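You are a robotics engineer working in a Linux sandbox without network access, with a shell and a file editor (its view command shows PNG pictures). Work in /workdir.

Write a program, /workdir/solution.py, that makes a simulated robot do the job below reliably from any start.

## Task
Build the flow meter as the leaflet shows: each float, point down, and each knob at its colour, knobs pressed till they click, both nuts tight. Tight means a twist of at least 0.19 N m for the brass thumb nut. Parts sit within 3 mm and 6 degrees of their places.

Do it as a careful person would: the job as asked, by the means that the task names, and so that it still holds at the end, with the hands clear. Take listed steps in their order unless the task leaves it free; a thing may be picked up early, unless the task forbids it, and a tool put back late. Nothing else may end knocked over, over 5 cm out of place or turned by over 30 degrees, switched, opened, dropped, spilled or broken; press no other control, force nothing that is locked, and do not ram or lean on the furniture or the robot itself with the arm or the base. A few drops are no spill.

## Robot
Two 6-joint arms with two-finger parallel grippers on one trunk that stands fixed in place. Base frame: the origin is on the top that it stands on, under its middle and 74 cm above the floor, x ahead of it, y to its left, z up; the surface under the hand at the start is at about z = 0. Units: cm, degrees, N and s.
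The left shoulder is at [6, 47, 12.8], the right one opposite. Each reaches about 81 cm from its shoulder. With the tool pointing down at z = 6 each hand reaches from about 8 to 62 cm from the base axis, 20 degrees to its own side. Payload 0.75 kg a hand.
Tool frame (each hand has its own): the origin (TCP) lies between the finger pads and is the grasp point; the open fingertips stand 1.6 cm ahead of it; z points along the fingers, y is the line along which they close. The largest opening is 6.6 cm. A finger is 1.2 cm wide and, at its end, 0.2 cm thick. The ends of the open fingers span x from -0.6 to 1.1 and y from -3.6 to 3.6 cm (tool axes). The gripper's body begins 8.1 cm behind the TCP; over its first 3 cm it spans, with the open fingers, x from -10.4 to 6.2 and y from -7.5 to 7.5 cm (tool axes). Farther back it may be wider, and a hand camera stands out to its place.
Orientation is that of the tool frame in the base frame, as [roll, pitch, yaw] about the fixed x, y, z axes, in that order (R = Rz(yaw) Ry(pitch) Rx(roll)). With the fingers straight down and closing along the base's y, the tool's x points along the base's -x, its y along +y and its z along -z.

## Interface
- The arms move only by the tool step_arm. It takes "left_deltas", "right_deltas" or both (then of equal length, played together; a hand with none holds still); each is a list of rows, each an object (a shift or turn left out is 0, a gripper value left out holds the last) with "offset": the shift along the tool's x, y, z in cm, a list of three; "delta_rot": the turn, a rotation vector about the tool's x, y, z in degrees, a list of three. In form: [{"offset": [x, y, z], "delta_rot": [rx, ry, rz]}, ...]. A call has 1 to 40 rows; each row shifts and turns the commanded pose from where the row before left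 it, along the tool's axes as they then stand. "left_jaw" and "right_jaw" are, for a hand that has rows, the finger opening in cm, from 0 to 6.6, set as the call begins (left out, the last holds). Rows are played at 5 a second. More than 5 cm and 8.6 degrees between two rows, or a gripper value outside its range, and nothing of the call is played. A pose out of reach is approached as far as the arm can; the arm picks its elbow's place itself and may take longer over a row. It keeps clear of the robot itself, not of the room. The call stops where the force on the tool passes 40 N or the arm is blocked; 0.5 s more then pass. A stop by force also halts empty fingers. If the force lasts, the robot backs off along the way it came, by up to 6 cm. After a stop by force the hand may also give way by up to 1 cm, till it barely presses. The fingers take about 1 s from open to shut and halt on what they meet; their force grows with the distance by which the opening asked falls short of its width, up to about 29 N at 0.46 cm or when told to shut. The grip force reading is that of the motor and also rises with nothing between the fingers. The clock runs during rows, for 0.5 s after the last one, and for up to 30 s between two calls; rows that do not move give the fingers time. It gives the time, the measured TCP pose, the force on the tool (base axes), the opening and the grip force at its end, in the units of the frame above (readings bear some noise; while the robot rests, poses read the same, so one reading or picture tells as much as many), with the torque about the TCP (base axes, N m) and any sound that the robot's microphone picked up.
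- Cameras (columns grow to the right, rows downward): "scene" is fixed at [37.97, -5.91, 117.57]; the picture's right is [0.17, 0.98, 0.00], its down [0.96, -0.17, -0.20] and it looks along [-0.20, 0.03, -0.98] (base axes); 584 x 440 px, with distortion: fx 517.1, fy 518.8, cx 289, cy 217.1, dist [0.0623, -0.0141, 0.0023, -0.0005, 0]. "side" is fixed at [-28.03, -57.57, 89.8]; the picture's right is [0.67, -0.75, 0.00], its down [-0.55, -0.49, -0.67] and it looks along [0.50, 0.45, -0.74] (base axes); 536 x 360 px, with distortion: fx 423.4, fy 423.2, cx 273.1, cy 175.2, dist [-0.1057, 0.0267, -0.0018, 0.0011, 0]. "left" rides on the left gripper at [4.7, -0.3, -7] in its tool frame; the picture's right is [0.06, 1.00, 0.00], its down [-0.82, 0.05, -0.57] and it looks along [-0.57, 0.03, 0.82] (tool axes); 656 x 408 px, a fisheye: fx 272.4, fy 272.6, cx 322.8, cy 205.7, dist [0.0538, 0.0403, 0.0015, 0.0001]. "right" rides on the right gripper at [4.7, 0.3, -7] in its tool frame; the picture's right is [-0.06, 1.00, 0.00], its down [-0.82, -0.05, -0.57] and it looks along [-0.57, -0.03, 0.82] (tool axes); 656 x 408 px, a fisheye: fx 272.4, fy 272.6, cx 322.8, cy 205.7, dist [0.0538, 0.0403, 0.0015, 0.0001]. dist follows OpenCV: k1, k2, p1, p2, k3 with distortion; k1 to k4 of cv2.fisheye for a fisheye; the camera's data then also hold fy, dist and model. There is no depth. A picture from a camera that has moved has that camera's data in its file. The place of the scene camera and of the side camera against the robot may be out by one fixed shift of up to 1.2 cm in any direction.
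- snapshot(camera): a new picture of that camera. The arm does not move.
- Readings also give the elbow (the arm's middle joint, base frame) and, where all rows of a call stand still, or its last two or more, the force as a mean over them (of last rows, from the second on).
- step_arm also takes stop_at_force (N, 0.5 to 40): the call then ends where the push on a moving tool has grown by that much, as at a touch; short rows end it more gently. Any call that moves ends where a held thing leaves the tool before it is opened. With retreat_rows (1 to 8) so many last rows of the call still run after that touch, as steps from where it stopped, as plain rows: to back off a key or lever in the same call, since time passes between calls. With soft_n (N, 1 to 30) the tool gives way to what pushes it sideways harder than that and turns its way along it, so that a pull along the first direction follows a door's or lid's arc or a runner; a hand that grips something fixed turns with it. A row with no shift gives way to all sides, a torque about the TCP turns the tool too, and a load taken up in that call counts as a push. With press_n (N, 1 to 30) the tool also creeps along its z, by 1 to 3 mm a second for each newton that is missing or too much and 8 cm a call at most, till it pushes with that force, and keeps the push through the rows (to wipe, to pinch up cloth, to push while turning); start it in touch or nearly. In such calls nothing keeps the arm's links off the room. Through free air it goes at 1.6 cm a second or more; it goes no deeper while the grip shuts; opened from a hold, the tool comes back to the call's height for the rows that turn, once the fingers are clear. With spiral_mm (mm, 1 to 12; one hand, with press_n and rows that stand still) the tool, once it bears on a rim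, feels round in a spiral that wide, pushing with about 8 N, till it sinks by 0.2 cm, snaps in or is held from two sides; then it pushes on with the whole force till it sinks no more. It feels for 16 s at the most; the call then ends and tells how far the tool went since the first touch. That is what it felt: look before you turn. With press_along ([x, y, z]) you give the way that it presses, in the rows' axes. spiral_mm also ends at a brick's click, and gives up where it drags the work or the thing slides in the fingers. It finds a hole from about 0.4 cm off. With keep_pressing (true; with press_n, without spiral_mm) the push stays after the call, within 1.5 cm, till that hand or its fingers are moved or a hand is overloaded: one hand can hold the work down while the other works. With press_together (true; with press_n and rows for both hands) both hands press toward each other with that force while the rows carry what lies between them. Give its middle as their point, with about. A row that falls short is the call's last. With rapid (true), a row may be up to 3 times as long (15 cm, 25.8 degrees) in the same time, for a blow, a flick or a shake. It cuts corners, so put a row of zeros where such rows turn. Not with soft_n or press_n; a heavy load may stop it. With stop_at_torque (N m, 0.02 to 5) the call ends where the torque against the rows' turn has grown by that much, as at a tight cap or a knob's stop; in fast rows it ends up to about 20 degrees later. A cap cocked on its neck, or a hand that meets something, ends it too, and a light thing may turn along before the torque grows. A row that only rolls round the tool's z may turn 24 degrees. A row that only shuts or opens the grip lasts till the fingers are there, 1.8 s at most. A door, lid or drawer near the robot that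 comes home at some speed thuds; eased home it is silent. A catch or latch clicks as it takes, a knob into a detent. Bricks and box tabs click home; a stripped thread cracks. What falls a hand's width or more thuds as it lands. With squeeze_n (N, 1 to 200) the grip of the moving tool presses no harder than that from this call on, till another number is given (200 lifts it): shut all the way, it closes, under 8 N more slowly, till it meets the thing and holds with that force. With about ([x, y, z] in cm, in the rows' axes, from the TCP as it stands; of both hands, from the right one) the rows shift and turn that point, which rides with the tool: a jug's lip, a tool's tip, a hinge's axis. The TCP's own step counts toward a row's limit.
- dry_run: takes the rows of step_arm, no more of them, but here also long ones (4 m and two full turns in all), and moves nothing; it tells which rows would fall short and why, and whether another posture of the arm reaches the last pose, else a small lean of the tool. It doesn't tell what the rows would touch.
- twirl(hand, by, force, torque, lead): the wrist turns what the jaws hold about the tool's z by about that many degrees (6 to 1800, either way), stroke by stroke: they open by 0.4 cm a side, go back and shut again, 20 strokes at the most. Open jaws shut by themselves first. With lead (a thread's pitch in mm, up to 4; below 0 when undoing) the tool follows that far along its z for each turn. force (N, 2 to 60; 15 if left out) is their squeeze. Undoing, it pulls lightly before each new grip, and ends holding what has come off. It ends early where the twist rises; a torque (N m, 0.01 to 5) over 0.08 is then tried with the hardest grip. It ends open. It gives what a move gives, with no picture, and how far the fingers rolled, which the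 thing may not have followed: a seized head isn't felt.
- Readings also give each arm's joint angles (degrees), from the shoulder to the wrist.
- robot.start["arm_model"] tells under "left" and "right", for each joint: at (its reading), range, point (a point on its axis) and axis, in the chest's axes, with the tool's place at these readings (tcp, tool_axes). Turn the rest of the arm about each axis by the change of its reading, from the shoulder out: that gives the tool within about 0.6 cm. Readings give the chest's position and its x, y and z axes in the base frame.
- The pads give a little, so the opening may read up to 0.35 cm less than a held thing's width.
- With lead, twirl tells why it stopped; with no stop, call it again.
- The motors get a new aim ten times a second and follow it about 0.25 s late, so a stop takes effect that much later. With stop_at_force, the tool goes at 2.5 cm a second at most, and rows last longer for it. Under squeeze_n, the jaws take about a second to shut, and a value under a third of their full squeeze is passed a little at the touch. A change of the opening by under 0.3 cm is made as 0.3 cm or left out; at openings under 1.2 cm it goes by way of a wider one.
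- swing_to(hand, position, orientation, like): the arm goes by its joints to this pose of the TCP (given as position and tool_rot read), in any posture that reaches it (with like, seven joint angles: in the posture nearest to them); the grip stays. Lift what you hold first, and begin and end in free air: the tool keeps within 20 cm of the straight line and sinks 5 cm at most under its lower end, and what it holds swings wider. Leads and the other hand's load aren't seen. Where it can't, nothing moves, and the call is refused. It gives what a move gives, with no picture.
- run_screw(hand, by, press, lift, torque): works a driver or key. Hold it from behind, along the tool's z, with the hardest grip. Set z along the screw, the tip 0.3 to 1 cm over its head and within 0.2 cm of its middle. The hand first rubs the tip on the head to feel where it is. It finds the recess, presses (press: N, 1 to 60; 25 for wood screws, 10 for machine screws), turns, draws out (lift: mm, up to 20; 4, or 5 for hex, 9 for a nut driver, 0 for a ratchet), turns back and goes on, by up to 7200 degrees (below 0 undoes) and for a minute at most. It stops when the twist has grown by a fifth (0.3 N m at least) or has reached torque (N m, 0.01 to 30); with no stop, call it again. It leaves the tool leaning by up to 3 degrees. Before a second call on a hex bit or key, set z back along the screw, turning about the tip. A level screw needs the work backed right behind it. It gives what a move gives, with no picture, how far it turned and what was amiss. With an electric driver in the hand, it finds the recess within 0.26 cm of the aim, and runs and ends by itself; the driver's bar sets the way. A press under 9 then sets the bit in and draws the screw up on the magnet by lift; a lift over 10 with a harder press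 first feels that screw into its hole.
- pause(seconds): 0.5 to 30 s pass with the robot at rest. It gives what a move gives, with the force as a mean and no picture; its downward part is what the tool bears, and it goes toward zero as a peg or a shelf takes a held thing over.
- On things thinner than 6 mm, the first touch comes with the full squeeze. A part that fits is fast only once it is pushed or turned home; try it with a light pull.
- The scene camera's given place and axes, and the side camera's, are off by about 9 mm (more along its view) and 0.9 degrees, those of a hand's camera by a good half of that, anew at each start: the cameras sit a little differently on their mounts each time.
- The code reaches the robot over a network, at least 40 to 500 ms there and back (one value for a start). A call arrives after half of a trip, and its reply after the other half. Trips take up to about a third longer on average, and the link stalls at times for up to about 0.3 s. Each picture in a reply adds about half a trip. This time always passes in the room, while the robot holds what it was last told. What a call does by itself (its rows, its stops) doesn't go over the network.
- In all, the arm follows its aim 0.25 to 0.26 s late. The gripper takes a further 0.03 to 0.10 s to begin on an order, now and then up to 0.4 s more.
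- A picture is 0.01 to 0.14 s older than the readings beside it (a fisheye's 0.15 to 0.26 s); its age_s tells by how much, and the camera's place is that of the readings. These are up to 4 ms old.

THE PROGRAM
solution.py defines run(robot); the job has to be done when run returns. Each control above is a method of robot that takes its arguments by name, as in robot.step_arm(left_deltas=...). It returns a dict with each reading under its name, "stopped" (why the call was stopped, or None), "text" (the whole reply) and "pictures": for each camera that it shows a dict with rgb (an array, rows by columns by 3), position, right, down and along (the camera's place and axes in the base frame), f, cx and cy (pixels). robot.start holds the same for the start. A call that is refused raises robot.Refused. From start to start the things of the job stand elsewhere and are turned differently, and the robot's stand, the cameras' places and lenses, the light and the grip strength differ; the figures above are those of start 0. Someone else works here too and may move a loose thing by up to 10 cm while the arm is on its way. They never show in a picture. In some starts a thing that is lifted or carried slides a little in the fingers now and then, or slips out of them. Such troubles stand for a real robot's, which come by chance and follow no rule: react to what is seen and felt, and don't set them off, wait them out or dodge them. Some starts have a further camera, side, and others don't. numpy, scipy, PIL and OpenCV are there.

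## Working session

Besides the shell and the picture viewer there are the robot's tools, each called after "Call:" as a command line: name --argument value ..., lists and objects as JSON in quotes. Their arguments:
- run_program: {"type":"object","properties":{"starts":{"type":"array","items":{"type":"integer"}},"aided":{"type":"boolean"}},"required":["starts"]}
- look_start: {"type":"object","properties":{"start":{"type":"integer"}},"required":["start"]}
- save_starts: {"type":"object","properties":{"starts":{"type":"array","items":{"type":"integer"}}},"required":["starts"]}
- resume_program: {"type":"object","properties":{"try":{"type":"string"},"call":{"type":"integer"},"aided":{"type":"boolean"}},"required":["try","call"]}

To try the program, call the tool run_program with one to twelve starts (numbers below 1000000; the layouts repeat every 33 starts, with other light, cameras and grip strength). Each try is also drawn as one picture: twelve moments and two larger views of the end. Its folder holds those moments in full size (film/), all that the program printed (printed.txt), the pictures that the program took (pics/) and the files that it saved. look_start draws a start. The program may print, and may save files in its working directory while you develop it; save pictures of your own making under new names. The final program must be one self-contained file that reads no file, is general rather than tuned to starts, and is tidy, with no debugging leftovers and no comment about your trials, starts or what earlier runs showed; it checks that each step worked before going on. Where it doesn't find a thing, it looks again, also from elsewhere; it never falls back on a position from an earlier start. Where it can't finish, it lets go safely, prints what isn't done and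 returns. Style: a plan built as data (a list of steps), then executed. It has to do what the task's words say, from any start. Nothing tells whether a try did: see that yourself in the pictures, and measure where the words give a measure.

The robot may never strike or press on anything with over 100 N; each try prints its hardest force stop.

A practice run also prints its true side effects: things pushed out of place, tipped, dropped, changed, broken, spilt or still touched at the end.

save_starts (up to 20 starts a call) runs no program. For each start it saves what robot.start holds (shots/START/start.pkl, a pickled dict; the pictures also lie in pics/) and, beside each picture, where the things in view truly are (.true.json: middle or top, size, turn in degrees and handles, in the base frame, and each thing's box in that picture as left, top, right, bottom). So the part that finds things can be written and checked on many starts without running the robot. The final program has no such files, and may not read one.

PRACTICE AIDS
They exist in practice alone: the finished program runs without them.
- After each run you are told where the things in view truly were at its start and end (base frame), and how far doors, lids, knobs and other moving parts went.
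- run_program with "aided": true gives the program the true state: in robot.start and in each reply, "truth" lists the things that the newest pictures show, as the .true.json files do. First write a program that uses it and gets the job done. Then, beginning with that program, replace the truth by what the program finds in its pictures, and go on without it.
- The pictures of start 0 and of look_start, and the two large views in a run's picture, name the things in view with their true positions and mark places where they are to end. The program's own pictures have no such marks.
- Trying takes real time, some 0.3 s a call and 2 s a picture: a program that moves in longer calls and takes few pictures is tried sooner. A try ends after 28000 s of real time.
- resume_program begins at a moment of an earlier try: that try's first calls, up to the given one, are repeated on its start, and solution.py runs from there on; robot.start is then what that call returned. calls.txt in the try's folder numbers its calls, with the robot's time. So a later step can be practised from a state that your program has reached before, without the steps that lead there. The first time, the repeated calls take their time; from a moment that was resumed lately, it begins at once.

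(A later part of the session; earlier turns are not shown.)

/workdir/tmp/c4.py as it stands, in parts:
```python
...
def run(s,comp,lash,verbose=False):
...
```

```bash
cd /workdir && cat src/30_space.py src/35_shapes.py src/40_models.py
```

```text
# ---------------------------------------------------------------- free space

def block(x0, x1, y0, y1, z0, z1, corner=0.0):
    """A solid as its middle, its half sizes and the radius of its upright corners."""
    return [(x0 + x1) / 2, (y0 + y1) / 2, (z0 + z1) / 2, (x1 - x0) / 2, (y1 - y0) / 2, (z1 - z0) / 2, corner]


def post(x, y, radius, z0, z1):
    return block(x - radius, x + radius, y - radius, y + radius, z0, z1, radius)


class Solids:
    """Solids at their poses, given as pairs of a pose and a list of solids."""

    def __init__(self, groups):
        listed = [(where, solid) for where, solids in groups for solid in solids]
        sizes = np.array([solid for _, solid in listed], np.float32).reshape(-1, 7)
        frames = np.array([where for where, _ in listed]).reshape(-1, 4, 4) @ pose(sizes[:, :3])
        self.into, self.half, self.corner = inverse(frames).astype(np.float32), sizes[:, 3:6], sizes[:, 6]
        extent = (np.abs(frames[:, :3, :3]) @ self.half[..., None])[..., 0]
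        self.low, self.high = frames[:, :3, 3] - extent, frames[:, :3, 3] + extent

    def distance(self, points, limit):
        """From each point to the nearest solid: below 0 inside one, and the limit at most."""
        P = np.ascontiguousarray(points.reshape(-1, 3).T, np.float32)
        nearest = np.full(P.shape[1], limit, np.float32)
        near = ((self.low - limit < P.max(1)) & (self.high + limit > P.min(1))).all(1)
        for k in np.flatnonzero(near):
            x, y, z = np.abs(self.into[k, :3, :3] @ P + self.into[k, :3, 3:]) - self.half[k, :, None]
            side = outside(x + self.corner[k], y + self.corner[k]) - self.corner[k]
            np.minimum(nearest, outside(side, z), out=nearest)
        return nearest.reshape(points.shape[:-1])


def outside(a, b):
    return np.sqrt(np.maximum(a, 0)**2 + np.maximum(b, 0)**2) + np.minimum(np.maximum(a, b), 0)


FINGERTIP = 1.6


def finger_section(z):
    """A finger at this z of the tool: its ends in x, and how far its two faces lie outside the opening."""
    back = FINGERTIP - z
    return (np.maximum(-0.12 - 0.365 * back, -2.7), np.minimum(0.86 + 0.21 * back, 2.4),
            0.1 * back, np.minimum(0.23 + 0.41 * back, 2.9))


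def finger_balls():
    balls = []
    for z in (1.47, 1.2, 0.85, 0.4, -0.15, -0.8, -1.6, -2.6, -3.8, -5.2, -6.8):
        low, high, inner, outer = finger_section(z)
        low, radius = min(low, -0.6), (outer - inner) / 2
        count = int(np.clip(np.ceil((high - low) / radius / 2), 2, 5))
        balls += [(x, inner + radius, z, radius) for x in np.linspace(low + radius, high - radius, count)]
    return np.array(balls)


FINGER_BALLS = finger_balls()
BODY_BALLS = np.array(
    [(x, y, -9.9, 2.0) for x in (-2.3, 0.8) for y in (-6, -3, 0, 3, 6)]
    + [(4.7, y, -8.4, 2.0) for y in (-0.8, 0.8)]
    + [(x, y, z, 2.4) for x, z in ((-5.5, -12.5), (-8.8, -11.3), (-9.0, -14)) for y in (-1.2, 1.2)]
    + [(0, 0, z, 3.8) for z in (-13.5, -17, -20.5)])


def hand_balls(opening):
    """Balls (x, y, z, radius) in the tool's frame that fill the gripper."""
    finger = FINGER_BALLS + [0, opening / 2, 0, 0]
    return np.vstack([finger, finger * [1, -1, 1, 1], BODY_BALLS])


def arm_balls(arm, q, balls):
    """The middles and radii of the tool's balls, and of some along the arm, at these joint angles."""
    elbow, wrist, tool = arm.links(q)
    along = np.array([0.0, 0.2, 0.4, 0.6, 0.8])[:, None]
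    forearm = elbow[..., None, :] + along * (wrist - elbow)[..., None, :]
    middles = np.concatenate([apply(tool, balls[:, :3]), forearm], -2)
    return middles, np.append(balls[:, 3], [5.0, 4.5, 4.0, 3.5, 3.5])


class Space:
    """The room that one arm has among solids, with these balls riding on its tool."""

    WEIGHTS = np.array([1.0, 1.0, 0.7, 0.4, 0.45, 0.25])

    def __init__(self, arm, solids, balls):
        self.arm, self.solids, self.balls = arm, solids, balls

    def clearance(self, q):
        """The smallest gap at each set of joint angles, up to 3 cm; far below 0 out of reach."""
        q = np.asarray(q)
        gaps = np.full(q.shape[:-1], -9.0)
        valid = np.isfinite(q).all(-1)
        if valid.any():
            middles, radii = arm_balls(self.arm, q[valid], self.balls)
            gaps[valid] = np.minimum((self.solids.distance(middles, 8.0) - radii).min(-1), 3.0)
        return gaps

    def passable(self, a, b, margin):
        count = int(norm((b - a) * self.WEIGHTS) / 1.2) + 2
        return self.clearance(np.linspace(a, b, count)).min() >= margin

    def route(self, start, goal, margin=1.8):
        """Joint angles that lead from start to goal with this gap, where the ends leave as much."""
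        margin = min(margin, self.clearance([start, goal]).min() - 0.25)
        if self.passable(start, goal, margin):
            return [goal]
        chance = np.random.default_rng(0)
        for spread in (8, 16, 30):
            along = np.clip(chance.uniform(-0.2, 1.2, (300, 1)), 0, 1)
            nodes = start + along * (goal - start) + chance.normal(0, spread, (300, 6))
            nodes = nodes[self.arm.leeway(nodes) > 0]
            nodes = np.vstack([start, goal, nodes[self.clearance(nodes) > margin + 0.7][:90]])
            lengths = norm((nodes[:, None] - nodes) * self.WEIGHTS, axis=-1) + 3
            free = set()
            for _ in range(250):
                came_from = dijkstra(lengths, indices=1, return_predecessors=True)[1]
                if came_from[0] < 0:
                    break
                way = [0]
                while way[-1] != 1:
                    way.append(came_from[way[-1]])
                for a, b in zip(way, way[1:]):
                    if (a, b) not in free and not self.passable(nodes[a], nodes[b], margin):
                        lengths[a, b] = lengths[b, a] = 0
                        break
                    free.add((a, b))
                else:
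                    return list(nodes[way[1:]])
        raise Trouble(f"the {self.arm.side} arm finds no free way")


# ---------------------------------------------------------------- the things

# Weights of red, green and blue whose sum is higher inside an edge than outside; ANY takes any contrast.
ANY = np.zeros(3)
BRIGHT = np.array([0.3, 0.4, 0.3])
GREY = np.array([0.8, -1.4, 0.6])
PAINTS = {"red": np.array([1, -0.7, -0.3]), "yellow": np.array([0.5, 0.5, -1]), "blue": np.array([-0.8, -0.2, 1])}


def ring(x, y, z, radius, paint, count=20):
    """Samples of an edge, in rows of point, tangent, outward direction and paint."""
    out = turn(Z, (np.arange(count) + 0.5) * 360 / count) @ X
    return np.hstack([(x, y, z) + radius * out, np.cross(Z, out), out, np.tile(paint, (count, 1))])


def line(a, b, outward, paint, count):
    along = np.subtract(b, a)
    points = a + along * (np.arange(count)[:, None] + 0.5) / count
    return np.hstack([points, np.tile([*unit(along), *outward, *paint], (count, 1))])


def rectangle(x0, x1, y0, y1, z, paint, corner=0.3, spacing=0.7):
    across, along = int((x1 - x0) / spacing) + 1, int((y1 - y0) / spacing) + 1
    return np.vstack(
        [line((x, y0 + corner, z), (x, y1 - corner, z), s * X, paint, along) for x, s in ((x0, -1), (x1, 1))]
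        + [line((x0 + corner, y, z), (x1 - corner, y, z), s * Y, paint, across) for y, s in ((y0, -1), (y1, 1))])


@dataclass(eq=False)
class Shape:
    """What a thing fills, and the edges that show it.

    A turned thing has a profile of (z, radius) points, from which its outline
    is worked out for each view.
    """
    name: str
    solids: list
    edges: np.ndarray = field(default_factory=lambda: np.zeros((0, 12)))
    profile: np.ndarray = None
    paint: np.ndarray = field(default_factory=lambda: ANY)

    @property
    def height(self):
        return max(solid[2] + solid[5] for solid in self.solids)

    def outline(self, eye):
        """The edge samples that face an eye at this point of the thing's frame."""
        own = Solids([(pose(), self.solids)])
        edges = self.edges[~hidden(own, self.edges[:, :3], eye, -0.04)]
        if self.profile is None:
            return edges
        rim = self.silhouette(eye)
        beside = rim[:, :3] + 0.08 * rim[:, 6:9]
        ray = beside[:, None] + unit(beside - eye)[:, None] * np.arange(-6, 6, 0.08)[:, None]
        radius = np.interp(ray[..., 2], *self.profile.T, left=-1, right=-1)
        return np.vstack([edges, rim[~(norm(ray[..., :2], axis=-1) < radius).any(1)]])

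    def silhouette(self, eye):
        z, r = np.vstack([(self.profile[0, 0], 0), self.profile, (self.profile[-1, 0], 0)]).T
        normals = unit(np.stack([np.diff(z), -np.diff(r)], -1))
        bearing, far = np.degrees(np.arctan2(eye[1], eye[0])), np.hypot(*eye[:2]) + 1e-6
        rows = []
        for k, (radial, axial) in enumerate(normals):
            cosine = (r[k] - axial * (eye[2] - z[k]) / max(radial, 1e-9)) / far
            if radial > 0.1 and abs(cosine) < 1:
                for side in (1, -1):
                    out = turn(Z, bearing + side * np.degrees(np.arccos(cosine))) @ X
                    rows.append(line(r[k] * out + z[k] * Z, r[k + 1] * out + z[k + 1] * Z, radial * out + axial * Z,
                                     self.paint, int(3.5 * (z[k + 1] - z[k]) ** 0.8) + 1))
            if k:
                corner = ring(0, 0, z[k], r[k], self.paint, int(10 + 22 * r[k]))
                faces = [n[0] * corner[:, 6:9] + n[1] * Z for n in normals[k - 1:k + 1]]
                facing = [(face * (eye - corner[:, :3])).sum(1) for face in faces]
                corner[:, 6:9] = unit(faces[0] * np.abs(facing[1])[:, None] + faces[1] * np.abs(facing[0])[:, None])
                rows.append(corner[facing[0] * facing[1] < 0])
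        return np.vstack(rows)


def hidden(solids, points, eye, margin):
    """Whether solids, grown by the margin, stand between the points and the eye."""
    if not len(points):
        return np.zeros(0, bool)
    steps = np.append(np.arange(0.3 + 3 * max(margin, 0), 6, 0.25), np.arange(6, 22, 0.45))
    ray = eye - points
    steps = np.minimum(steps, norm(ray, axis=1, keepdims=True))
    return (solids.distance(points[:, None] + unit(ray)[:, None] * steps[..., None], 1.0) < margin).any(1)


def turned(name, profile, paint, edges=()):
    walls = zip(profile, profile[1:])
    solids = [post(0, 0, max(r0, r1), z0, z1) for (z0, r0), (z1, r1) in walls if z1 > z0]
    return Shape(name, solids, np.vstack([np.zeros((0, 12)), *edges]), np.array(profile, float), paint)


@dataclass(eq=False)
class Thing:
    shape: Shape
    pose: np.ndarray
    state: str = "loose"


def solids_of(things):
    return Solids([(thing.pose, thing.shape.solids) for thing in things])


COLOUR_Y = {"red": 4.6, "yellow": 0.0, "blue": -4.6}
DECK, KNOB_DECK, KNOB_X, ROD_Y, ROD_TOP = 3.7, 2.73, -4.21, 8.6, 15.25

METER = Shape(
    "meter",
    [block(-6.7, 3.4, -11.85, 11.85, 0, 0.6), block(-2, 2.79, -9.77, 9.77, 0, DECK),
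     block(-6.19, -2, -7.16, 7.16, 0, KNOB_DECK)]
    + [post(KNOB_X, y, 0.3, KNOB_DECK, DECK + 0.5) for y in COLOUR_Y.values()]
    + [post(KNOB_X, y, 0.6, KNOB_DECK, DECK - 0.7) for y in COLOUR_Y.values()]
    + [block(2.79, 5.0, y - 0.4, y + 0.4, 1.3, 2.5) for y in COLOUR_Y.values()]
    + [post(0, y, 0.3, DECK, ROD_TOP) for y in (ROD_Y, -ROD_Y)],
    np.vstack([edges for colour, y in COLOUR_Y.items() for edges in (
        ring(KNOB_X, y, KNOB_DECK, 1.477, PAINTS[colour]), ring(KNOB_X, y, KNOB_DECK, 1.098, -PAINTS[colour]),
        ring(0, y, DECK, 1.418, PAINTS[colour]))]
        + [rectangle(-2, 2.79, -9.77, 9.77, DECK, BRIGHT), line((-6.187, -6.8, KNOB_DECK), (-6.187, 6.8, KNOB_DECK), -X, BRIGHT, 20)]
        + [line((-5.9, s * 7.156, KNOB_DECK), (-2.6, s * 7.156, KNOB_DECK), s * Y, BRIGHT, 6) for s in (1, -1)]))

FINGERS = Shape("open fingers", [], np.vstack([
    line(np.multiply(a, mirror), np.multiply(b, mirror), np.multiply(outward, mirror), -BRIGHT, count)
    for mirror in ((1, 1, 1), (1, -1, 1)) for a, b, outward, count in (
        ((0.70, 3.293, 1.5), (0.01, 3.290, 1.5), (0, -1, 0.3), 8),
        ((0.926, 3.658, 1.2), (1.544, 4.906, -1.8), (1, 0.3, 0.3), 18),
        ((-0.218, 3.321, 1.2), (-1.933, 3.800, -3.5), (-0.3, -1, 0), 18))]))

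RACK_TOP = 2.5
TUBE_Y = (5.5, 0.0, -5.5)
TUBE_RACK = Shape(
    "tube rack", [block(-7.7, 2.3, -8.25, 8.25, 0, RACK_TOP, 0.6)],
    np.vstack([rectangle(-7.7, 2.3, -8.25, 8.25, RACK_TOP, GREY + BRIGHT, 0.7)] + [ring(-5.7, y, RACK_TOP, 0.7, -BRIGHT, 12) for y in TUBE_Y]))
SLEEVE_RACK = Shape(
    "sleeve rack", [block(-5, 5, -10.4, 10.4, 0, RACK_TOP, 0.6)],
    np.vstack([rectangle(-5, 5, -10.4, 10.4, RACK_TOP, GREY + BRIGHT, 0.7)] + [ring(-3.2, y, RACK_TOP, 0.74, -BRIGHT, 14) for y in (4.4, 0, -4.4)]))
```

```bash
cd /workdir && cat src/45_fit.py src/50_search.py devlib.py build.py tmp/dv.py
```

```text
# ---------------------------------------------------------------- fitting edges to pictures

@dataclass
class Fit:
    pose: np.ndarray
    information: np.ndarray
    support: float
    count: float


def visible_edges(shape, where, view, hiders=None):
    to_camera = inverse(view.camera) @ where
    edges = shape.outline(inverse(to_camera)[:3, 3])
    points = apply(to_camera, edges[:, :3])
    keep = view.within(view.pixels(points)) & (points[:, 2] > 0)
    edges, points = edges[keep], points[keep]
    if view.arm and shape is not FINGERS:
        edges = edges[~view.behind_fingers(points, 0.03)]
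    if hiders is not None:
        edges = edges[~hidden(hiders, apply(where, edges[:, :3]), view.camera[:3, 3], 0.05)]
    return edges


def edge_pixels(edges, to_camera, view):
    """The samples' pixels, and the outward normals of their edges in the picture."""
    uv, ahead, out = (view.pixels(apply(to_camera, edges[:, :3] + 0.01 * step))
                      for step in (0, edges[:, 3:6], edges[:, 6:9]))
    normal = unit(ahead - uv)[:, ::-1] * [-1, 1]
    return uv, normal * np.sign((normal * (out - uv)).sum(1))[:, None]


def contrast(inside_less_outside, paint):
    any_kind = ~paint.any(-1)
    return np.where(any_kind, 0.6 * norm(inside_less_outside, axis=-1), (inside_less_outside * paint).sum(-1))


def find_edges(view, uv, normal, paint, reach):
    """How far along each normal an edge lies, and a weight for its strength."""
    steps = np.arange(-reach - 2, reach + 2.01, 0.25)
    image = view.rgb.astype(np.float32)
    colours = sum(sample(image, (uv + k * normal[:, ::-1] * [-1, 1])[:, None] + steps[:, None] * normal[:, None],
                         cv2.INTER_CUBIC) for k in (-1, 0, 1)) / 3
    slope = contrast(-4 * ndimage.gaussian_filter1d(colours, 2.6, axis=1, order=1, mode="nearest"), paint[:, None])
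    before, here, after, steps = slope[:, :-2], slope[:, 1:-1], slope[:, 2:], steps[1:-1]
    peak = (here > before) & (here >= after) & (here > 0) & (np.abs(steps) <= reach)
    best = np.where(peak, np.sqrt(np.abs(here)) * np.exp(-0.5 * (steps / reach)**2), -1).argmax(1)
    a, b, c, found = (values[np.arange(len(uv)), best] for values in (before, here, after, peak))
    offset = steps[best] + np.where(found, 0.125 * (a - c) / np.minimum(a - 2 * b + c, -1e-9), 0)
    grain = np.sqrt(np.where(paint.any(1), (paint @ view.grain * paint).sum(1), 0.36 * view.grain.trace()))
    return offset, found * np.clip((b - 2 * grain - 0.7) / (3 * grain + 2), 0, 1)


def refine(shape, start, sights, guess, spread, reaches):
    """Moves a pose till its edges lie on those of the pictures; sights pairs each view with its edges."""
    where, prior = start, np.diag(1 / np.square(spread))
    for reach in reaches:
        slopes, offsets, strengths = [], [], []
        for view, camera, edges in sights:
            to_camera = inverse(camera) @ where
            uv, normal = edge_pixels(edges, to_camera, view)
            offset, strength = find_edges(view, uv, normal, edges[:, 9:], reach)
            moved = view.pixels(apply(to_camera, edges[:, None, :3] + 1e-3 * np.eye(3))) - uv[:, None]
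            slope = 1e3 * (moved * normal[:, None]).sum(-1)
            slopes.append(np.hstack([slope, np.radians(np.cross(edges[:, :3], slope))]))
            offsets.append(offset)
            strengths.append(strength * view.within(uv))
        J, offset, strength = np.vstack(slopes), np.concatenate(offsets), np.concatenate(strengths)
        astray, step = twist_of(inverse(guess) @ where), np.zeros(6)
        for width in (0.8, 0.6, 0.45, 0.4, 0.4):
            weight = strength / (1 + ((offset - J @ step) / (width * reach))**2)**2
            information = J.T @ (J * weight[:, None])
            step = np.linalg.solve(information + prior, J.T @ (weight * offset) - prior @ astray)
        where = where @ twist(step)
    return Fit(where, information, weight.mean(), weight.sum())


def likely_poses(sights, guess, spread, tries):
    """Poses round the guess, those first whose edges have the most contrast in the pictures."""
    steps = np.random.default_rng(0).normal(0, 1, (tries, 6))
    steps[0] = 0
    poses = guess @ twist(steps * spread)
    scores = np.zeros(tries)
    for view, camera, edges in sights:
        edges = edges[::len(edges) // 90 + 1]
        normal = edge_pixels(edges, inverse(camera) @ guess, view)[1]
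        uv = view.pixels(apply(inverse(camera) @ poses, edges[:, :3]))
        image = cv2.GaussianBlur(view.rgb.astype(np.float32), (0, 0), 1.0)
        step = contrast(sample(image, uv - 1.8 * normal) - sample(image, uv + 1.8 * normal), edges[:, 9:])
        scores += (np.tanh(np.maximum(step, 0) / 30) * view.within(uv)).sum(1)
    return poses[np.argsort(-scores)]


def fit(shape, guess, views, spread, hiders=None, tries=0):
    """The pose of a thing, known beforehand within a spread along and about its axes."""
    def sights_at(where):
        sights = [(view, view.camera, visible_edges(shape, where, view, hiders)) for view in views]
        return [sight for sight in sights if len(sight[2]) > 3]

    spread = np.maximum(spread, 1e-4)
    unseen = Fit(guess, np.zeros((6, 6)), 0.0, 0.0)
    sights = sights_at(guess)
    if not sights:
        return unseen
    starts = [guess, *likely_poses(sights, guess, spread, tries)[:3]] if tries else [guess]
    best = max((refine(shape, start, sights, guess, spread, (5, 3, 2)) for start in starts), key=lambda f: f.count)
    sights = sights_at(best.pose)
    return refine(shape, best.pose, sights, guess, spread, (2.5, 1.6, 1.6)) if sights else unseen


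# ---------------------------------------------------------------- searching the table

CELL = 0.3
CELL_X, CELL_Y = np.arange(-8, 58, CELL), np.arange(-64, 64, CELL)
HUES = {"red": (0.9, -0.12), "yellow": (0.18, -1.05), "blue": (-0.47, 0.51)}


def table_cells(z, stride=1):
    return np.stack(np.meshgrid(CELL_X[::stride], CELL_Y[::stride], [z], indexing="ij"), -1)[:, :, 0]


def sight_mask(view):
    """The pixels that show the room rather than the arm's own fingers."""
    height, width = view.rgb.shape[:2]
    mask = np.uint8(view.within(np.stack(np.meshgrid(np.arange(width), np.arange(height)), -1)))
    if view.arm:
        levels = np.arange(FINGERTIP + 0.15, -7.5, -0.35)
        low, high, inner, outer = finger_section(levels)
        for side in (1, -1):
            corners = [np.stack([x, side * (view.opening / 2 + y), levels], -1)
                       for x in (low - 0.1, high + 0.1) for y in (inner - 0.1, outer + 0.1)]
            uv = view.pixels(apply(inverse(view.arm.mount), np.stack(corners, 1)))
            for a, b in zip(uv, uv[1:]):
                cv2.fillConvexPoly(mask, cv2.convexHull(np.vstack([a, b]).astype(np.int32)), 0)
    return mask


def tints(view):
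    """Maps from 0 to 1 of how red, yellow, blue, light and dark the pixels are, judged against the mat."""
    logs = np.log(cv2.GaussianBlur(view.rgb.astype(np.float32), (0, 0), 0.6) + 4)
    colours = np.dstack([logs[..., 0] - logs[..., 1], logs[..., 2] - logs[..., 1], logs[..., 1]])
    mask = sight_mask(view)
    uv = view.project(table_cells(0, 4))
    mat = sample(colours, uv)[(sample(mask, uv, cv2.INTER_NEAREST) > 0) & view.within(uv)]
    mat = mat[mat[:, 2] > np.percentile(mat[:, 2], 15)]
    green = -mat[:, 0] - mat[:, 1]
    a, b, light = np.moveaxis(colours - np.median(mat[green > np.percentile(green, 55)], 0), -1, 0)
    maps = {}
    for colour, (u, v) in HUES.items():
        along, across = (a - 0.17) * u + (b - 0.12) * v, np.abs((a - 0.17) * v - (b - 0.12) * u)
        maps[colour] = np.clip((along - across) / (u * u + v * v) / 0.35, 0, 1) * (light > -1.7)
    plain = np.clip(2.2 - np.hypot(a - 0.19, b - 0.06) / 0.09, 0, 1) * np.clip((a + 0.5 * b) / 0.1 - 0.5, 0, 1)
    maps["light"] = plain * np.clip((light + 0.45) / 0.25, 0, 1)
    maps["dark"] = np.clip((-light - 0.3) / 0.2, 0, 1) * np.clip(3 - np.hypot(a - 0.17, b - 0.12) / 0.08, 0, 1)
    return maps, mask


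class Plan:
    """The tints of several pictures, laid over each other on level planes."""

    def __init__(self, views):
        self.views, self.layers = views, {}
        self.tints = [tints(view) for view in views]

    def layer(self, tint, z):
        if (tint, z) not in self.layers:
            total, weights = 0.0, 1e-3
            for view, (maps, mask) in zip(self.views, self.tints):
                points = apply(inverse(view.camera), table_cells(z))
                uv = view.pixels(points)
                weight = sample(mask, uv, cv2.INTER_NEAREST) * (view.camera[2, 3] / norm(points, axis=-1))**4
                total, weights = total + weight * sample(maps[tint].astype(np.float32), uv), weights + weight
            self.layers[tint, z] = (total / weights).astype(np.float32)
        return self.layers[tint, z]

    def best_place(self, marks, yaws):
        """The score and pose at which marks (a map, x, y and a weight each) sum highest."""
        best, pad = (-np.inf, None), 90
        padded = {id(layer): np.pad(layer, pad) for layer, *_ in marks}
        for yaw in yaws:
            R = turn(Z, yaw)[:2, :2]
            total = np.zeros((len(CELL_X), len(CELL_Y)), np.float32)
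            for layer, x, y, weight in marks:
                i, j = np.rint(R @ (x, y) / CELL).astype(int) + pad
                total += np.float32(weight) * padded[id(layer)][i:i + len(CELL_X), j:j + len(CELL_Y)]
            i, j = np.unravel_index(total.argmax(), total.shape)
            if total[i, j] > best[0]:
                best = float(total[i, j]), flat(CELL_X[i], CELL_Y[j], 0, yaw)
        return best

    def meter(self):
        """Finds the meter by its six coloured rings."""
        r = CELL * np.hypot(*np.mgrid[-8:9, -8:9])
        band, around = np.exp(-((r - 1.3) / 0.25)**2), (r > 1.9) & (r < 2.3)
        kernel = band / band.sum() - around / around.sum()
        marks = [(np.sqrt(np.clip(cv2.filter2D(self.layer(colour, z), -1, kernel), 0, 0.5)), x, y, 1 / 4.2)
                 for colour, y in COLOUR_Y.items() for x, z in ((0, DECK), (KNOB_X, KNOB_DECK))]
        return self.best_place(marks, np.arange(-180, 180, 3))

    def slab(self, shape, tint, yaws):
        """Finds a rack or the bar by its flat top."""
        x, y, _, half_x, half_y = shape.solids[0][:5]
        top = cv2.GaussianBlur(self.layer(tint, shape.height), (0, 0), 1.5)
        rim = rectangle(x - half_x, x + half_x, y - half_y, y + half_y, 0, ANY, spacing=2.8)
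        marks = [(top, *(edge[:2] + out * edge[6:8]), weight / len(rim))
                 for edge in rim for out, weight in ((-0.8, 1.0), (1.0, -0.6))]
        return self.best_place(marks, yaws)
"""dev only: records all robot calls so that a run can be looked into afterwards"""
import pickle, traceback, sys, time, numpy as np
class Recorder:
    def __init__(s,robot):
        s._r=robot; s.start=robot.start; s.Refused=robot.Refused; s.n=0; s._f=open('calls.pkl','wb'); pickle.dump(robot.start,s._f); s.last=robot.start
    def __getattr__(s,name):
        def call(**kw):
            s.n+=1
            try: r=getattr(s._r,name)(**kw)
            except s.Refused as e: pickle.dump((name,kw,str(e)),s._f); s._f.flush(); raise
            pickle.dump((name,kw,r),s._f); s._f.flush(); s.last=r; return r
        return call
    def __reduce__(s): return (type(None),())
def load(path):
    f=open(path+'/calls.pkl','rb'); st=pickle.load(f); out=[]
    while True:
        try: out.append(pickle.load(f))
        except (EOFError,pickle.UnpicklingError): return st,out
class Replay:
    class Refused(Exception): pass
    class End(BaseException): pass
    def __init__(s,path,stop=None): s.start,s.calls=load(path); s.n=0; s.stop=stop or len(s.calls); s.last=s.start
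    def __getattr__(s,name):
        def call(**kw):
            if s.n>=s.stop: raise s.End()
            nm,k,r=s.calls[s.n]; s.n+=1
            if nm!=name: raise s.End(f'diverged at {s.n}: {name} for {nm}')
            if isinstance(r,str): raise s.Refused(r)
            s.last=r; return r
        return call
    def __reduce__(s): return (type(None),())
def guarded(f,*a):
    try: return f(*a)
    except Exception:
        t=traceback.format_exc(); open('error.txt','w').write(t); print('CRASH',' | '.join(l.strip() for l in t.splitlines()[-7:] if not set(l.strip())<=set('^~ ')))
import glob,sys
src=''.join(open(f).read() for f in sorted(glob.glob('/workdir/src/*.py')))
open('/workdir/core.py','w').write(src)
if 'final' in sys.argv: open('/workdir/solution.py','w').write(src)
import sys,pickle,time; sys.path.insert(0,'/workdir'); sys.path.insert(0,'/workdir/tmp')
from core import *
import core
from devlib import *
from plot import *
np.set_printoptions(precision=2,suppress=True,linewidth=220)
class St:
    def __init__(s,st): s.start=st
def views_of(path):
    st,calls=load(path); A={h:Arm(St(st),h) for h in('left','right')}; V=[]
    for i,(n,kw,r) in enumerate(calls):
        if isinstance(r,str): continue
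        if n=='snapshot':
            c=kw['camera']; v=View(r['pictures'][c],A.get(c)); v.call=i+1; v.truth=r.get('truth'); V.append(v)
        elif 'left_position' in r:
            for a in A.values(): a.read(r)
    return st,A,V
def show(view,items,sc=2,crop=None,hiders=None,gamma=1,label=''):
    im=cv2.resize(np.uint8(255*(view.rgb[:,:,::-1]/255)**gamma),None,fx=sc,fy=sc,interpolation=cv2.INTER_CUBIC); allu=[]
    for (sh,wh),col in zip(items,[(255,0,255),(0,255,255),(255,255,0)]*20):
        e=visible_edges(sh,wh,view,hiders); uv=view.project(apply(wh,e[:,:3])); allu+=list(uv)
        for u in uv: cv2.circle(im,tuple(np.round(((u+.5)*sc-.5)*8).astype(int)),7,col,-1,cv2.LINE_AA,3)
    if crop:
        c=np.mean(allu,0) if allu else np.array(view.rgb.shape[1::-1])/2
        im=cv2.getRectSubPix(im,(int(crop[0]*sc),int(crop[1]*sc)),tuple(np.round(c*sc).tolist()))
    cv2.putText(im,label,(3,14),0,.5,(0,255,255)); return im
TRUTH={s:list(t.values()) if isinstance(t,dict) else t for s,t in pickle.load(open('/workdir/tmp/allt.pkl','rb')).items()}
def shape_fit(model,p,obs,sp,rounds=4,reaches=(4,2.5,1.6,1.6,1.6,1.6,1.6,1.6),own=True,verbose=True):
    """obs: list of groups [prior pose, spread, pose, [(view, world->cam matrix)...]]; model(p,view)->Shape"""
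    p=np.array(p,float); p0=p.copy(); n=len(p)
    for rd in range(rounds):
        H=np.diag(1/np.square(sp)); g=H@(p0-p); keep=[]; rs=[]; ws=[]
        for o in obs:
            JJ=[];rr=[];ww=[]
            for v,C in o[3]:
                tc=C@o[2]; eye=inverse(tc)[:3,3]
                def ed(q):
                    s=model(q,v); return s.edges if s.profile is None else np.vstack([s.edges,s.silhouette(eye)])
                E=ed(p); vis=model(p,v).outline(eye); m=(np.abs(E[:,None,:3]-vis[None,:,:3]).sum(-1)<1e-9).any(1)
                P=apply(tc,E[:,:3]); m&=v.within(v.pixels(P))&(P[:,2]>0)
                if own: m&=~v.behind_fingers(P,0.08)
                if len(o)>4 and o[4] is not None: m&=~hidden(o[4],apply(o[2],E[:,:3]),inverse(C)[:3,3],0.05)
                if m.sum()<5: continue
                e=E[m]; uv,nm=edge_pixels(e,tc,v); off,stg=find_edges(v,uv,nm,e[:,9:],reaches[rd])
                sl=1e3*((v.pixels(apply(tc,e[:,None,:3]+1e-3*np.eye(3)))-uv[:,None])*nm[:,None]).sum(-1)
                Jp=[]
                for i in range(n):
                    E2=ed(p+1e-5*np.eye(n)[i]); Jp.append(((E2[m,:3]-e[:,:3])*sl).sum(1)/1e-5 if len(E2)==len(E) else np.zeros(len(e)))
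                JJ.append(np.c_[sl,np.radians(np.cross(e[:,:3],sl)),np.array(Jp).T]); rr.append(off); ww.append(stg/(1+(off/(.5*reaches[rd]))**2)**2)
            if not JJ: continue
            J=np.vstack(JJ); r=np.concatenate(rr); w=np.concatenate(ww); rs.append(r); ws.append(w); N=J.T@(J*w[:,None]); b=J.T@(w*r)
            Pr=np.diag(1/np.square(np.maximum(o[1],1e-4))); A=N[:6,:6]+Pr; bb=b[:6]-Pr@twist_of(inverse(o[0])@o[2]); B=N[:6,6:]
            H=H+N[6:,6:]-B.T@np.linalg.solve(A,B); g=g+b[6:]-B.T@np.linalg.solve(A,bb); keep.append((o,A,B,bb))
        d=np.linalg.solve(H,g); p=p+d
        for o,A,B,bb in keep: o[2]=o[2]@twist(np.linalg.solve(A,bb-B@d))
        r=np.concatenate(rs); w=np.concatenate(ws)
    if verbose: print('rms',np.sqrt((w*r*r).sum()/w.sum()).round(3),'support',w.mean().round(2),'\np ',p.round(3).tolist(),'\nsd',(.3*np.sqrt(np.diag(np.linalg.inv(H)))).round(3).tolist())
    return p
def old_views(path):
    st,log=pickle.load(open(path+'/log.pkl','rb')); A={h:Arm(St(st),h) for h in('left','right')}; V=[]
    for l in log:
        if l[0]=='pic': A[l[1]].read(l[3]); V.append(View(l[2],A[l[1]]))
    return st,A,V
```

```bash
cd /workdir && cat tmp/gather.py tmp/c3.py tmp/c4.py tmp/fg2.py tmp/plot.py
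```

```text
import sys,pickle; sys.path.insert(0,'/workdir')
from core import *
from devlib import *
FIX=[block(-60,120,-120,120,-20,0),post(0,0,5.8,0,7),post(0,0,3.8,0,20),post(0,0,2.6,0,90)]+[s for y in(47,-47) for s in(post(6,y,11.2,0,2.5),post(6,y,6.5,0,17),block(-14,0,y-5.5,y+5.5,0,8))]
UNK=[(pose(),FIX+[block(12,60,-40,40,0,16.5)]),(pose((43,0,0),turn(Y,20)),[block(0,10,-35,40,0,36)])]
def go(a,b,q):
    m,r=arm_balls(b,b.joints,BODY_BALLS); other=[post(c[0],c[1],k,c[2]-k,c[2]+k) for c,k in zip(m,r)]+[post(*b.pose[:2,3],4,b.pose[2,3]-2,b.pose[2,3]+8)]
    sp=Space(a,Solids(UNK+[(pose(),other)]),hand_balls(6.6))
    if q is None: return sp
    if sp.clearance([q])[0]<1.5 or a.leeway(q)<0: return False
    w=sp.route(a.aim,q); why=a.play(w+[q]*2)
    if why: print(why)
    return True
def main(robot):
    sys.path.insert(0,'/workdir/tmp'); import f1
    L,R=Arm(robot,'left'),Arm(robot,'right')
    def polar(a,w,r,z,lean=0): w*=a.outward; return a.joints_for(pose([6+r*np.cos(np.radians(w)),a.shoulder[1]+r*np.sin(np.radians(w)),z],downward(w,lean)))
    best=max(f1.find(p) for p in robot.start['pictures'].values())
    first=sorted([(L,R),(R,L)],key=lambda ab:-abs(ab[0].pose[1,3]))
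    for a,b in first: go(a,b,polar(a,10,24,26))
    for a,b in((L,R),(R,L)):
        for w,r in((-5,22),(-5,36),(-35,36),(-35,22),(-65,22),(-60,38),(-85,33),(-95,22)):
            if go(a,b,polar(a,w,r,23)): robot.snapshot(camera=a.side)
            else: print('skip',a.side,w,r)
        M=np.array([best[1]-1.5,best[2],3.5])
        yaw,lean,d=grid(np.arange(-150,151,15.),np.arange(-20,41,10.),[23,27.])
        Rr=downward(yaw,lean); at=np.array([4.7,0,-7])+d[:,None]*[-.21,0,.98]
        G=pose(M-(Rr@at[...,None])[...,0],Rr); Q=a.joints_for(G); ok=a.leeway(Q)>2; Q=Q[ok]; Q=Q[go(a,b,None).clearance(Q)>2]; Q=Q[np.abs(Q[:,3])<45]
        W=np.array([2,1,1,1,1,.4]); ch=[Q[np.argmin(norm((Q-np.median(Q,0))*W,axis=1))]]
        for i in range(7): ch.append(Q[np.argmax(np.min([norm((Q-c)*W,axis=1) for c in ch],0))])
        for q in sorted(ch,key=lambda q:q[5]):
            if go(a,b,q): robot.snapshot(camera=a.side)
        go(a,b,polar(a,10,24,26))
    for c in ('scene','side'):
        if c in robot.start['pictures']: robot.snapshot(camera=c)
def run(robot): guarded(main,Recorder(robot))
from dv import *
OBS=pickle.load(open('tmp/c2.pkl','rb'))
def whiten(H,floor):
    F=np.diag(np.square(floor)); W=H@np.linalg.inv(np.eye(6)+F@H); e,U=np.linalg.eigh((W+W.T)/2); return (U*np.sqrt(np.maximum(e,0))).T
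FL=[.015,.015,.015,.05,.05,.05]
D={}; robs=[]
def rack(p,v):
    x0,x1,y,hx,hr=p; z=RACK_TOP
    return Shape('r',[block(x0,x1,-y,y,0,z,.6)],np.vstack([rectangle(-7.7,2.3,-8.25,8.25,z,GREY+BRIGHT,.7)]+[ring(-5.7,k,z,hr,-BRIGHT,12) for k in TUBE_Y]))
def rack(p,v):
    x0,x1,y,hr=p; z=RACK_TOP; w=GREY+BRIGHT
    return Shape('r',[block(x0,x1,-y,y,0,z,.6)],np.vstack([line((x,-7.4,z),(x,7.4,z),s*X,w,22) for x,s in((x0,-1),(x1,1))]+[line((-7,s*y,z),(1.6,s*y,z),s*Y,w,13) for s in(1,-1)]+[ring(-5.7,k,z,hr,-BRIGHT,12) for k in TUBE_Y]))
for s in OBS:
    st,A,V=views_of(f'runs/010_start{s}'); a=A['left']; obs=OBS[s]
    fs=[fit(FINGERS,v.tool,[v],[.35,.35,.35,.6,.6,.6],tries=4000) for v in V[:4]]; k=int(np.argmax([f.count for f in fs])); a.mount=inverse(inverse(V[k].camera)@fs[k].pose)
    core_sp=[.35]*3+[.6]*3
    M=inverse(a.given_mount); o=[[M,core_sp,inverse(a.mount),[(v,np.eye(4)) for v in V[:8]]]]
    shape_fit(lambda p,v:FINGERS,[0],o,[1],5,own=False,verbose=False); a.mount=inverse(o[0][2]); print(s,[round(f.support,2) for f in fs],a.mount[:3,3],twist_of(inverse(a.given_mount)@a.mount))
    Q=np.array([V[i].read_joints for i,_,_ in obs]); Ms=np.array([m for _,m,_ in obs]); W=np.array([whiten(h,FL) for _,_,h in obs])
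    def res(x):
        E=inverse(Ms)@inverse(a.tool_at(Q+x[:6])@a.mount)@flat(*x[6:10]); return np.r_[(W@twist_of(E)[...,None]).ravel(),x[:6]/2,x[8]/.3]
    M0=V[obs[0][0]].camera@Ms[0]; r=least_squares(res,np.r_[np.zeros(6),M0[:2,3],0,0]); a.offsets=r.x[:6]; print('  meter only',round(r.cost,1),r.x)
    tb=[t for t in TRUTH[s] if 'tube' in t['name']]; c=np.mean([t['centre'] for t in tb],0); Rk=flat(c[0],c[1],0,tb[0]['yaw']+90)
    hid=Solids([(Rk,[post(0,y,1.1,2.6,9.6) for y in TUBE_Y]+[post(-5.7,y,.7,2.6,3.7) for y in TUBE_Y if any('float' in t['name'] and norm(apply(Rk,[-5.7,y,2.6])-t['centre'])<1 for t in TRUTH[s])]),(flat(*r.x[6:8],0),METER.solids)])
    ro=[]
    for i,v in enumerate(V):
        f=fit(TUBE_RACK,Rk,[v],[.6,.6,.6,1,1,1.5],hid,1500)
        if f.count>45 and f.support>.6: o=[Rk,[1,1,1,2,2,2],f.pose,[(v,inverse(v.camera))],hid]; robs.append(o); ro.append((i,o))
    D[s]=(a,V,obs,ro,Rk,hid)
p=shape_fit(rack,[-7.7,2.3,8.25,.7],robs,[.3]*4,5)
out={}
for s,(a,V,obs,ro,Rk,hid) in D.items():
    rr=[]
    for i,o in ro:
        f=fit(rack(p,None),o[2],[V[i]],[1,1,1,2,2,2],hid); rr.append((i,inverse(V[i].camera)@f.pose,f.information))
    print(s,len(rr),np.median([twist_of(inverse(Rk)@o[2]) for i,o in ro],0),np.std([twist_of(inverse(Rk)@o[2]) for i,o in ro],0))
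    out[s]=dict(mount=a.mount,given=a.given_mount,off=a.offsets,Q=np.array([v.read_joints for v in V]),meter=obs,rack=rr,Rk=Rk)
pickle.dump(out,open('tmp/c3.pkl','wb'))
from dv import *
D=pickle.load(open('tmp/c3.pkl','rb'))
a=Arm(St(pickle.load(open('shots/0/start.pkl','rb'))),'left')
def whiten(H,floor):
    F=np.diag(np.square(floor)); W=H@np.linalg.inv(np.eye(6)+F@H); e,U=np.linalg.eigh((W+W.T)/2); return (U*np.sqrt(np.maximum(e,0))).T
FL=[.015,.015,.015,.05,.05,.05]
def tau(q):
    def U(q):
        e,w,t=a.links(q); return 9.81/100*(0.8*(e[...,2]+a.shoulder[2])/2+0.9*(e[...,2]+w[...,2])/2+0.8*apply(t,[-1.5,0,-11])[...,2])
    return np.stack([-(U(q+np.eye(6)[j]*1e-2)-U(q))/np.radians(1e-2) for j in range(6)],-1)
def run(s,comp,lash,verbose=False):
    d=D[s]; Q=d['Q']; TA=tau(Q); SG=np.sign(Q-np.vstack([Q[:1],Q[:-1]]))
    O=d['meter']+d['rack']; I=[o[0] for o in O]; Ms=np.array([o[1] for o in O]); W=np.array([whiten(o[2],FL) for o in O]); n=len(d['meter'])
    def err(x):
        C=a.tool_at(Q[I]+x[:6]+comp*x[20:26]*TA[I]+lash*x[26:32]*SG[I])@d['given']@twist(x[6:12])
        B=np.array([flat(*x[12:16])]*n+[d['Rk']@flat(*x[16:20])]*(len(O)-n))
        return twist_of(inverse(Ms)@inverse(C)@B)
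    def res(x): return np.r_[(W@err(x)[...,None]).ravel(),x[:6]/2,x[6:9]/.35,x[9:12]/.4,x[14]/.3,x[16:18]/.03,x[18]/.3,x[19]/.3,x[20:26]/1,x[26:32]/.3]
    M0=a.tool_at(Q[I[0]]+d['off'])@d['mount']@Ms[0]; x0=np.zeros(32); x0[12:14]=M0[:2,3]
    r=least_squares(res,x0); x=r.x; m=d['given']@twist(x[6:12])
    print(s,comp,lash,'cost %.0f n %d'%(r.cost,len(O)),'off',x[:6],'mount',m[:3,3],'vs fingers',twist_of(m@inverse(d['mount'])),'meter',x[12:16],'rack',x[16:20]); 
    if comp or lash: print('     comp',x[20:26],'lash',x[26:32])
    if verbose: print(np.c_[err(x),Q[I]])
for c,l in((0,0),(1,0),(1,1)):
    for s in D: run(s,c,l)
from fg import *
st,A,V=old_views('runs/006_start0'); obs=[]
p=[1.5,.7,0,-.25,0,.72,.2,.22,.36,.37,.1]
G=[[v for v in V[k:k+7] if v.opening>.5] for k in(0,7)]+[views_of(f'runs/010_start{s}')[2][:8] for s in(3,4,13,23,28)]
for g in G:
    v=g[0]; core.FINGERS=sh=fingers(p,v); f=fit(sh,v.tool,[v],[.3,.3,.3,.6,.6,.6],tries=3000); print(round(f.support,2),np.sqrt(np.diag(v.grain)),end='; ')
    M=inverse(v.arm.given_mount); obs.append([M,[.3,.3,.3,.5,.5,.5],inverse(v.camera)@f.pose,[(v,np.eye(4)) for v in g]])
p=shape_fit(fingers,p,obs,[.01]+[.2]*10,8,(6,4,3,3,2,2,1.6,1.6),own=False)
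ims=[]
for o in obs:
    print(twist_of(inverse(o[0])@o[2]),twist_of(inverse(o[2]))[:3],o[3][0][0].arm.given_mount[:3,3])
for o in obs[:2]:
    for v,_ in o[3][:5:2]:
        im=cv2.resize(np.uint8(255*(v.rgb[:,:,::-1]/255)**.6),None,fx=1.5,fy=1.5)
        for u in v.pixels(apply(o[2],fingers(p,v).edges[:,:3])): cv2.circle(im,tuple(np.round(((u+.5)*1.5-.5)*8).astype(int)),10,(255,0,255),-1,cv2.LINE_AA,3)
        ims.append(im[180:500,200:780])
sheet(ims,3,'tmp/a.png')
import numpy as np, cv2
def plot(series,W=520,H=300,title='',xl=None,yl=None):
    im=np.full((H,W,3),255,np.uint8); xs=np.concatenate([s[0] for s in series]); ys=np.concatenate([s[1] for s in series])
    x0,x1=xl or (xs.min(),xs.max()); y0,y1=yl or (ys.min(),ys.max())
    f=lambda x,y:(int(35+(x-x0)/(x1-x0+1e-9)*(W-45)),int(H-18-(y-y0)/(y1-y0+1e-9)*(H-38)))
    for v in np.linspace(y0,y1,7): cv2.line(im,f(x0,v),f(x1,v),(225,)*3); cv2.putText(im,'%.2f'%v,(0,f(x0,v)[1]),0,.33,(0,0,0))
    for v in np.linspace(x0,x1,7): cv2.line(im,f(v,y0),f(v,y1),(225,)*3); cv2.putText(im,'%.2f'%v,(f(v,y0)[0]-14,H-3),0,.33,(0,0,0))
    for s,c in zip(series,[(200,0,0),(0,0,220),(0,150,0),(200,0,200),(0,140,200),(90,90,90)]*9):
        p=[f(a,b) for a,b in zip(*s)]
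        for a,b in zip(p,p[1:]): cv2.line(im,a,b,c,1,cv2.LINE_AA)
        for a in p: cv2.circle(im,a,2,c,-1)
    cv2.putText(im,title,(40,13),0,.45,(0,0,0)); return im
def sheet(ims,cols,out):
    ims=list(ims); H=max(i.shape[0] for i in ims); W=max(i.shape[1] for i in ims)
    ims=[cv2.copyMakeBorder(i,0,H-i.shape[0],0,W-i.shape[1],0) for i in ims]
    while len(ims)%cols: ims.append(np.zeros_like(ims[0]))
    cv2.imwrite(out,np.vstack([np.hstack(ims[i:i+cols]) for i in range(0,len(ims),cols)]))
```

View /workdir/start0/pics/000_scene.png

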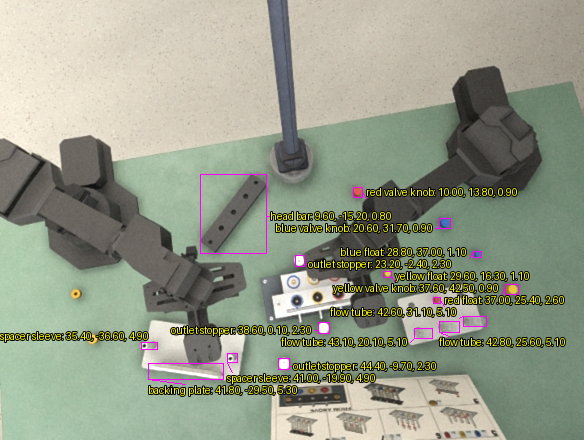

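View /workdir/start0/pics/000_left.png

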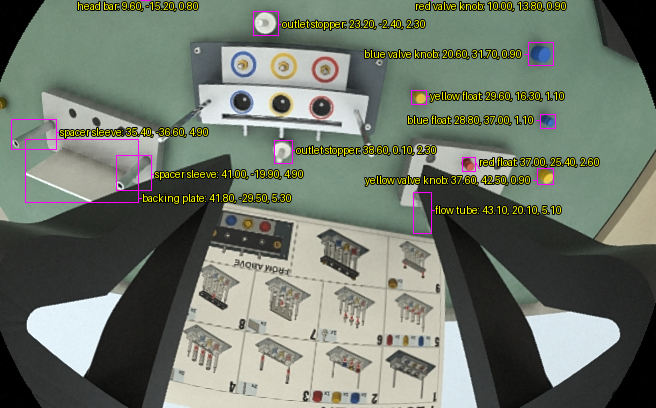

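View /workdir/start0/pics/000_side.png

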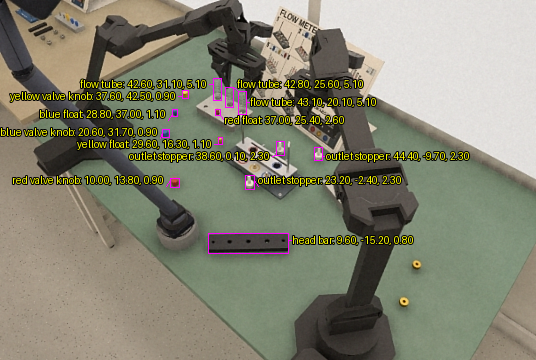

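```bash
cd /workdir && sed -i 's/^for c,l in((0,0),(1,0),(1,1)):/if __name__=="__main__":\n  for c,l in((0,0),):/' tmp/c4.py && python3 - <<'E'
import sys; sys.path.insert(0,'tmp')
from c4 import *
run(0,0,0,True); run(28,0,0,True)
E
```

```text
0 0 0 cost 106 n 15 off [-1.04  0.08 -0.3   1.2  -1.82 -2.59] mount [ 4.74 -0.41 -6.63] vs fingers [ 0.06  0.04 -0.01  0.4  -0.28 -0.11] meter [32.13  0.02 -0.17 -0.62] rack [ 0.22 -0.13 -0.01 -0.85]
[[   0.     -0.01    0.01   -0.55    0.33   -0.05  -58.89    5.88   86.41   -5.94   68.77 -162.31]
 [  -0.02   -0.     -0.04   -0.5     0.57    0.    -48.44   28.16   53.28  -20.48   96.99  -96.29]
 [  -0.04   -0.     -0.06    0.05    0.71   -0.07  -78.62   22.8    64.36   19.76   89.33  -78.39]
 [  -0.04   -0.02   -0.09   -0.04    0.8    -0.05  -63.03   34.15   38.77   -0.05  107.1   -17.97]
 [  -0.01   -0.04    0.02   -0.04    0.24    0.07  -63.29    2.85   91.76    1.3    65.66   -4.14]
 [   0.01   -0.02   -0.01   -0.36    0.14    0.21  -46.99   18.51   69.8   -19.35   85.86   73.16]
 [  -0.02    0.02   -0.02   -0.44    0.01    0.14  -46.83   41.05   31.67  -21.16  110.82   95.71]
 [  -0.04   -0.03    0.     -0.51    0.33   -0.15  -67.94    7.82   84.18    8.12   70.08  155.04]
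 [  -0.04    0.2     0.18    0.25   -0.11    0.21   -3.47  -26.34  115.43   -1.26   90.96    1.33]
 [  -0.06    0.22    0.17    0.3     0.25    0.11   -4.18   -0.34   90.82   -1.27   90.2     0.81]
 [  -0.03    0.08    0.17    0.37   -0.35    0.2   -34.41   -0.54   90.58   -0.64   90.06    0.61]
 [  -0.07   -0.01    0.16    0.14   -0.05    0.22  -34.28  -26.88  115.51   -0.64   90.75    0.78]
 [  -0.16   -0.06    0.17   -0.34    0.05    0.06  -60.46    3.02   85.84   -0.02   91.16   -0.31]
 [  -0.07   -0.02   -0.03   -0.51    0.04    0.13  -48.44   28.16   53.28  -20.48   96.99  -96.29]
 [  -0.08   -0.16    0.14   -0.35    0.04   -0.2   -78.62   22.8    64.36   19.76   89.33  -78.39]]
28 0 0 cost 85 n 17 off [-0.72 -0.16 -0.14  1.09 -0.88 -2.89] mount [ 4.66 -0.76 -7.07] vs fingers [ 0.04  0.01  0.03  0.26 -0.21  0.28] meter [32.11 -0.06  0.01 -0.29] rack [ 0.07 -0.05 -0.08 -0.42]
[[   0.01   -0.02    0.05   -0.4    -0.05   -0.    -59.23    5.81   86.26   -5.95   69.06 -162.43]
 [  -0.02    0.01    0.03    0.15    0.71    0.01  -79.25   31.75   48.35   20.37  100.81  -90.93]
 [  -0.07    0.04   -0.04   -0.14    0.53   -0.02  -49.02   40.16   31.97  -20.95  110.46  -86.48]
 [  -0.06   -0.03   -0.      0.18    0.59    0.02  -66.05   17.43   68.47    3.71   85.38  -21.41]
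 [  -0.07    0.     -0.01    0.01    0.4     0.05  -49.81   12.55   79.25  -16.84   77.4    57.44]
 [  -0.03    0.05    0.02    0.2     0.12   -0.07  -69.47   42.3    24.68   10.42  114.26   84.58]
 [   0.1    -0.08   -0.08   -0.22   -0.08    0.2   -47.14   42.71   30.47  -20.99  111.17   95.5 ]
 [  -0.02    0.02    0.02   -0.15    0.2    -0.04  -68.46    8.34   83.46    8.2    70.56  154.65]
 [  -0.06    0.19    0.15    0.44    0.5     0.26   -3.61  -26.34  115.59   -1.08   90.8     1.47]
 [  -0.      0.07    0.09    0.24   -0.37    0.19  -34.32   -0.5    90.24   -0.62   90.22    0.7 ]
 [   0.02    0.04    0.12    0.44    0.11    0.3   -33.98  -26.96  115.67   -0.63   90.55    1.05]
 [  -0.05    0.02    0.06    0.26    0.02    0.19  -65.04  -27.41  115.95    0.21   90.89    0.06]
 [  -0.09    0.04    0.1     0.06   -0.04    0.19  -60.16    3.16   85.49   -0.09   91.06    0.19]
 [  -0.19   -0.01    0.18    0.09    0.24    0.05  -85.19   -5.5    95.86    0.58   89.56   -0.05]
 [  -0.11    0.01    0.04    0.15    0.34    0.16  -95.41  -26.56  115.1     0.74   91.1    -0.21]
 [  -0.01    0.06   -0.13    0.06    0.13    0.1   -59.23    5.81   86.26   -5.95   69.06 -162.43]
 [  -0.      0.      0.02   -0.05    0.13    0.    -79.25   31.75   48.35   20.37  100.81  -90.93]]
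```

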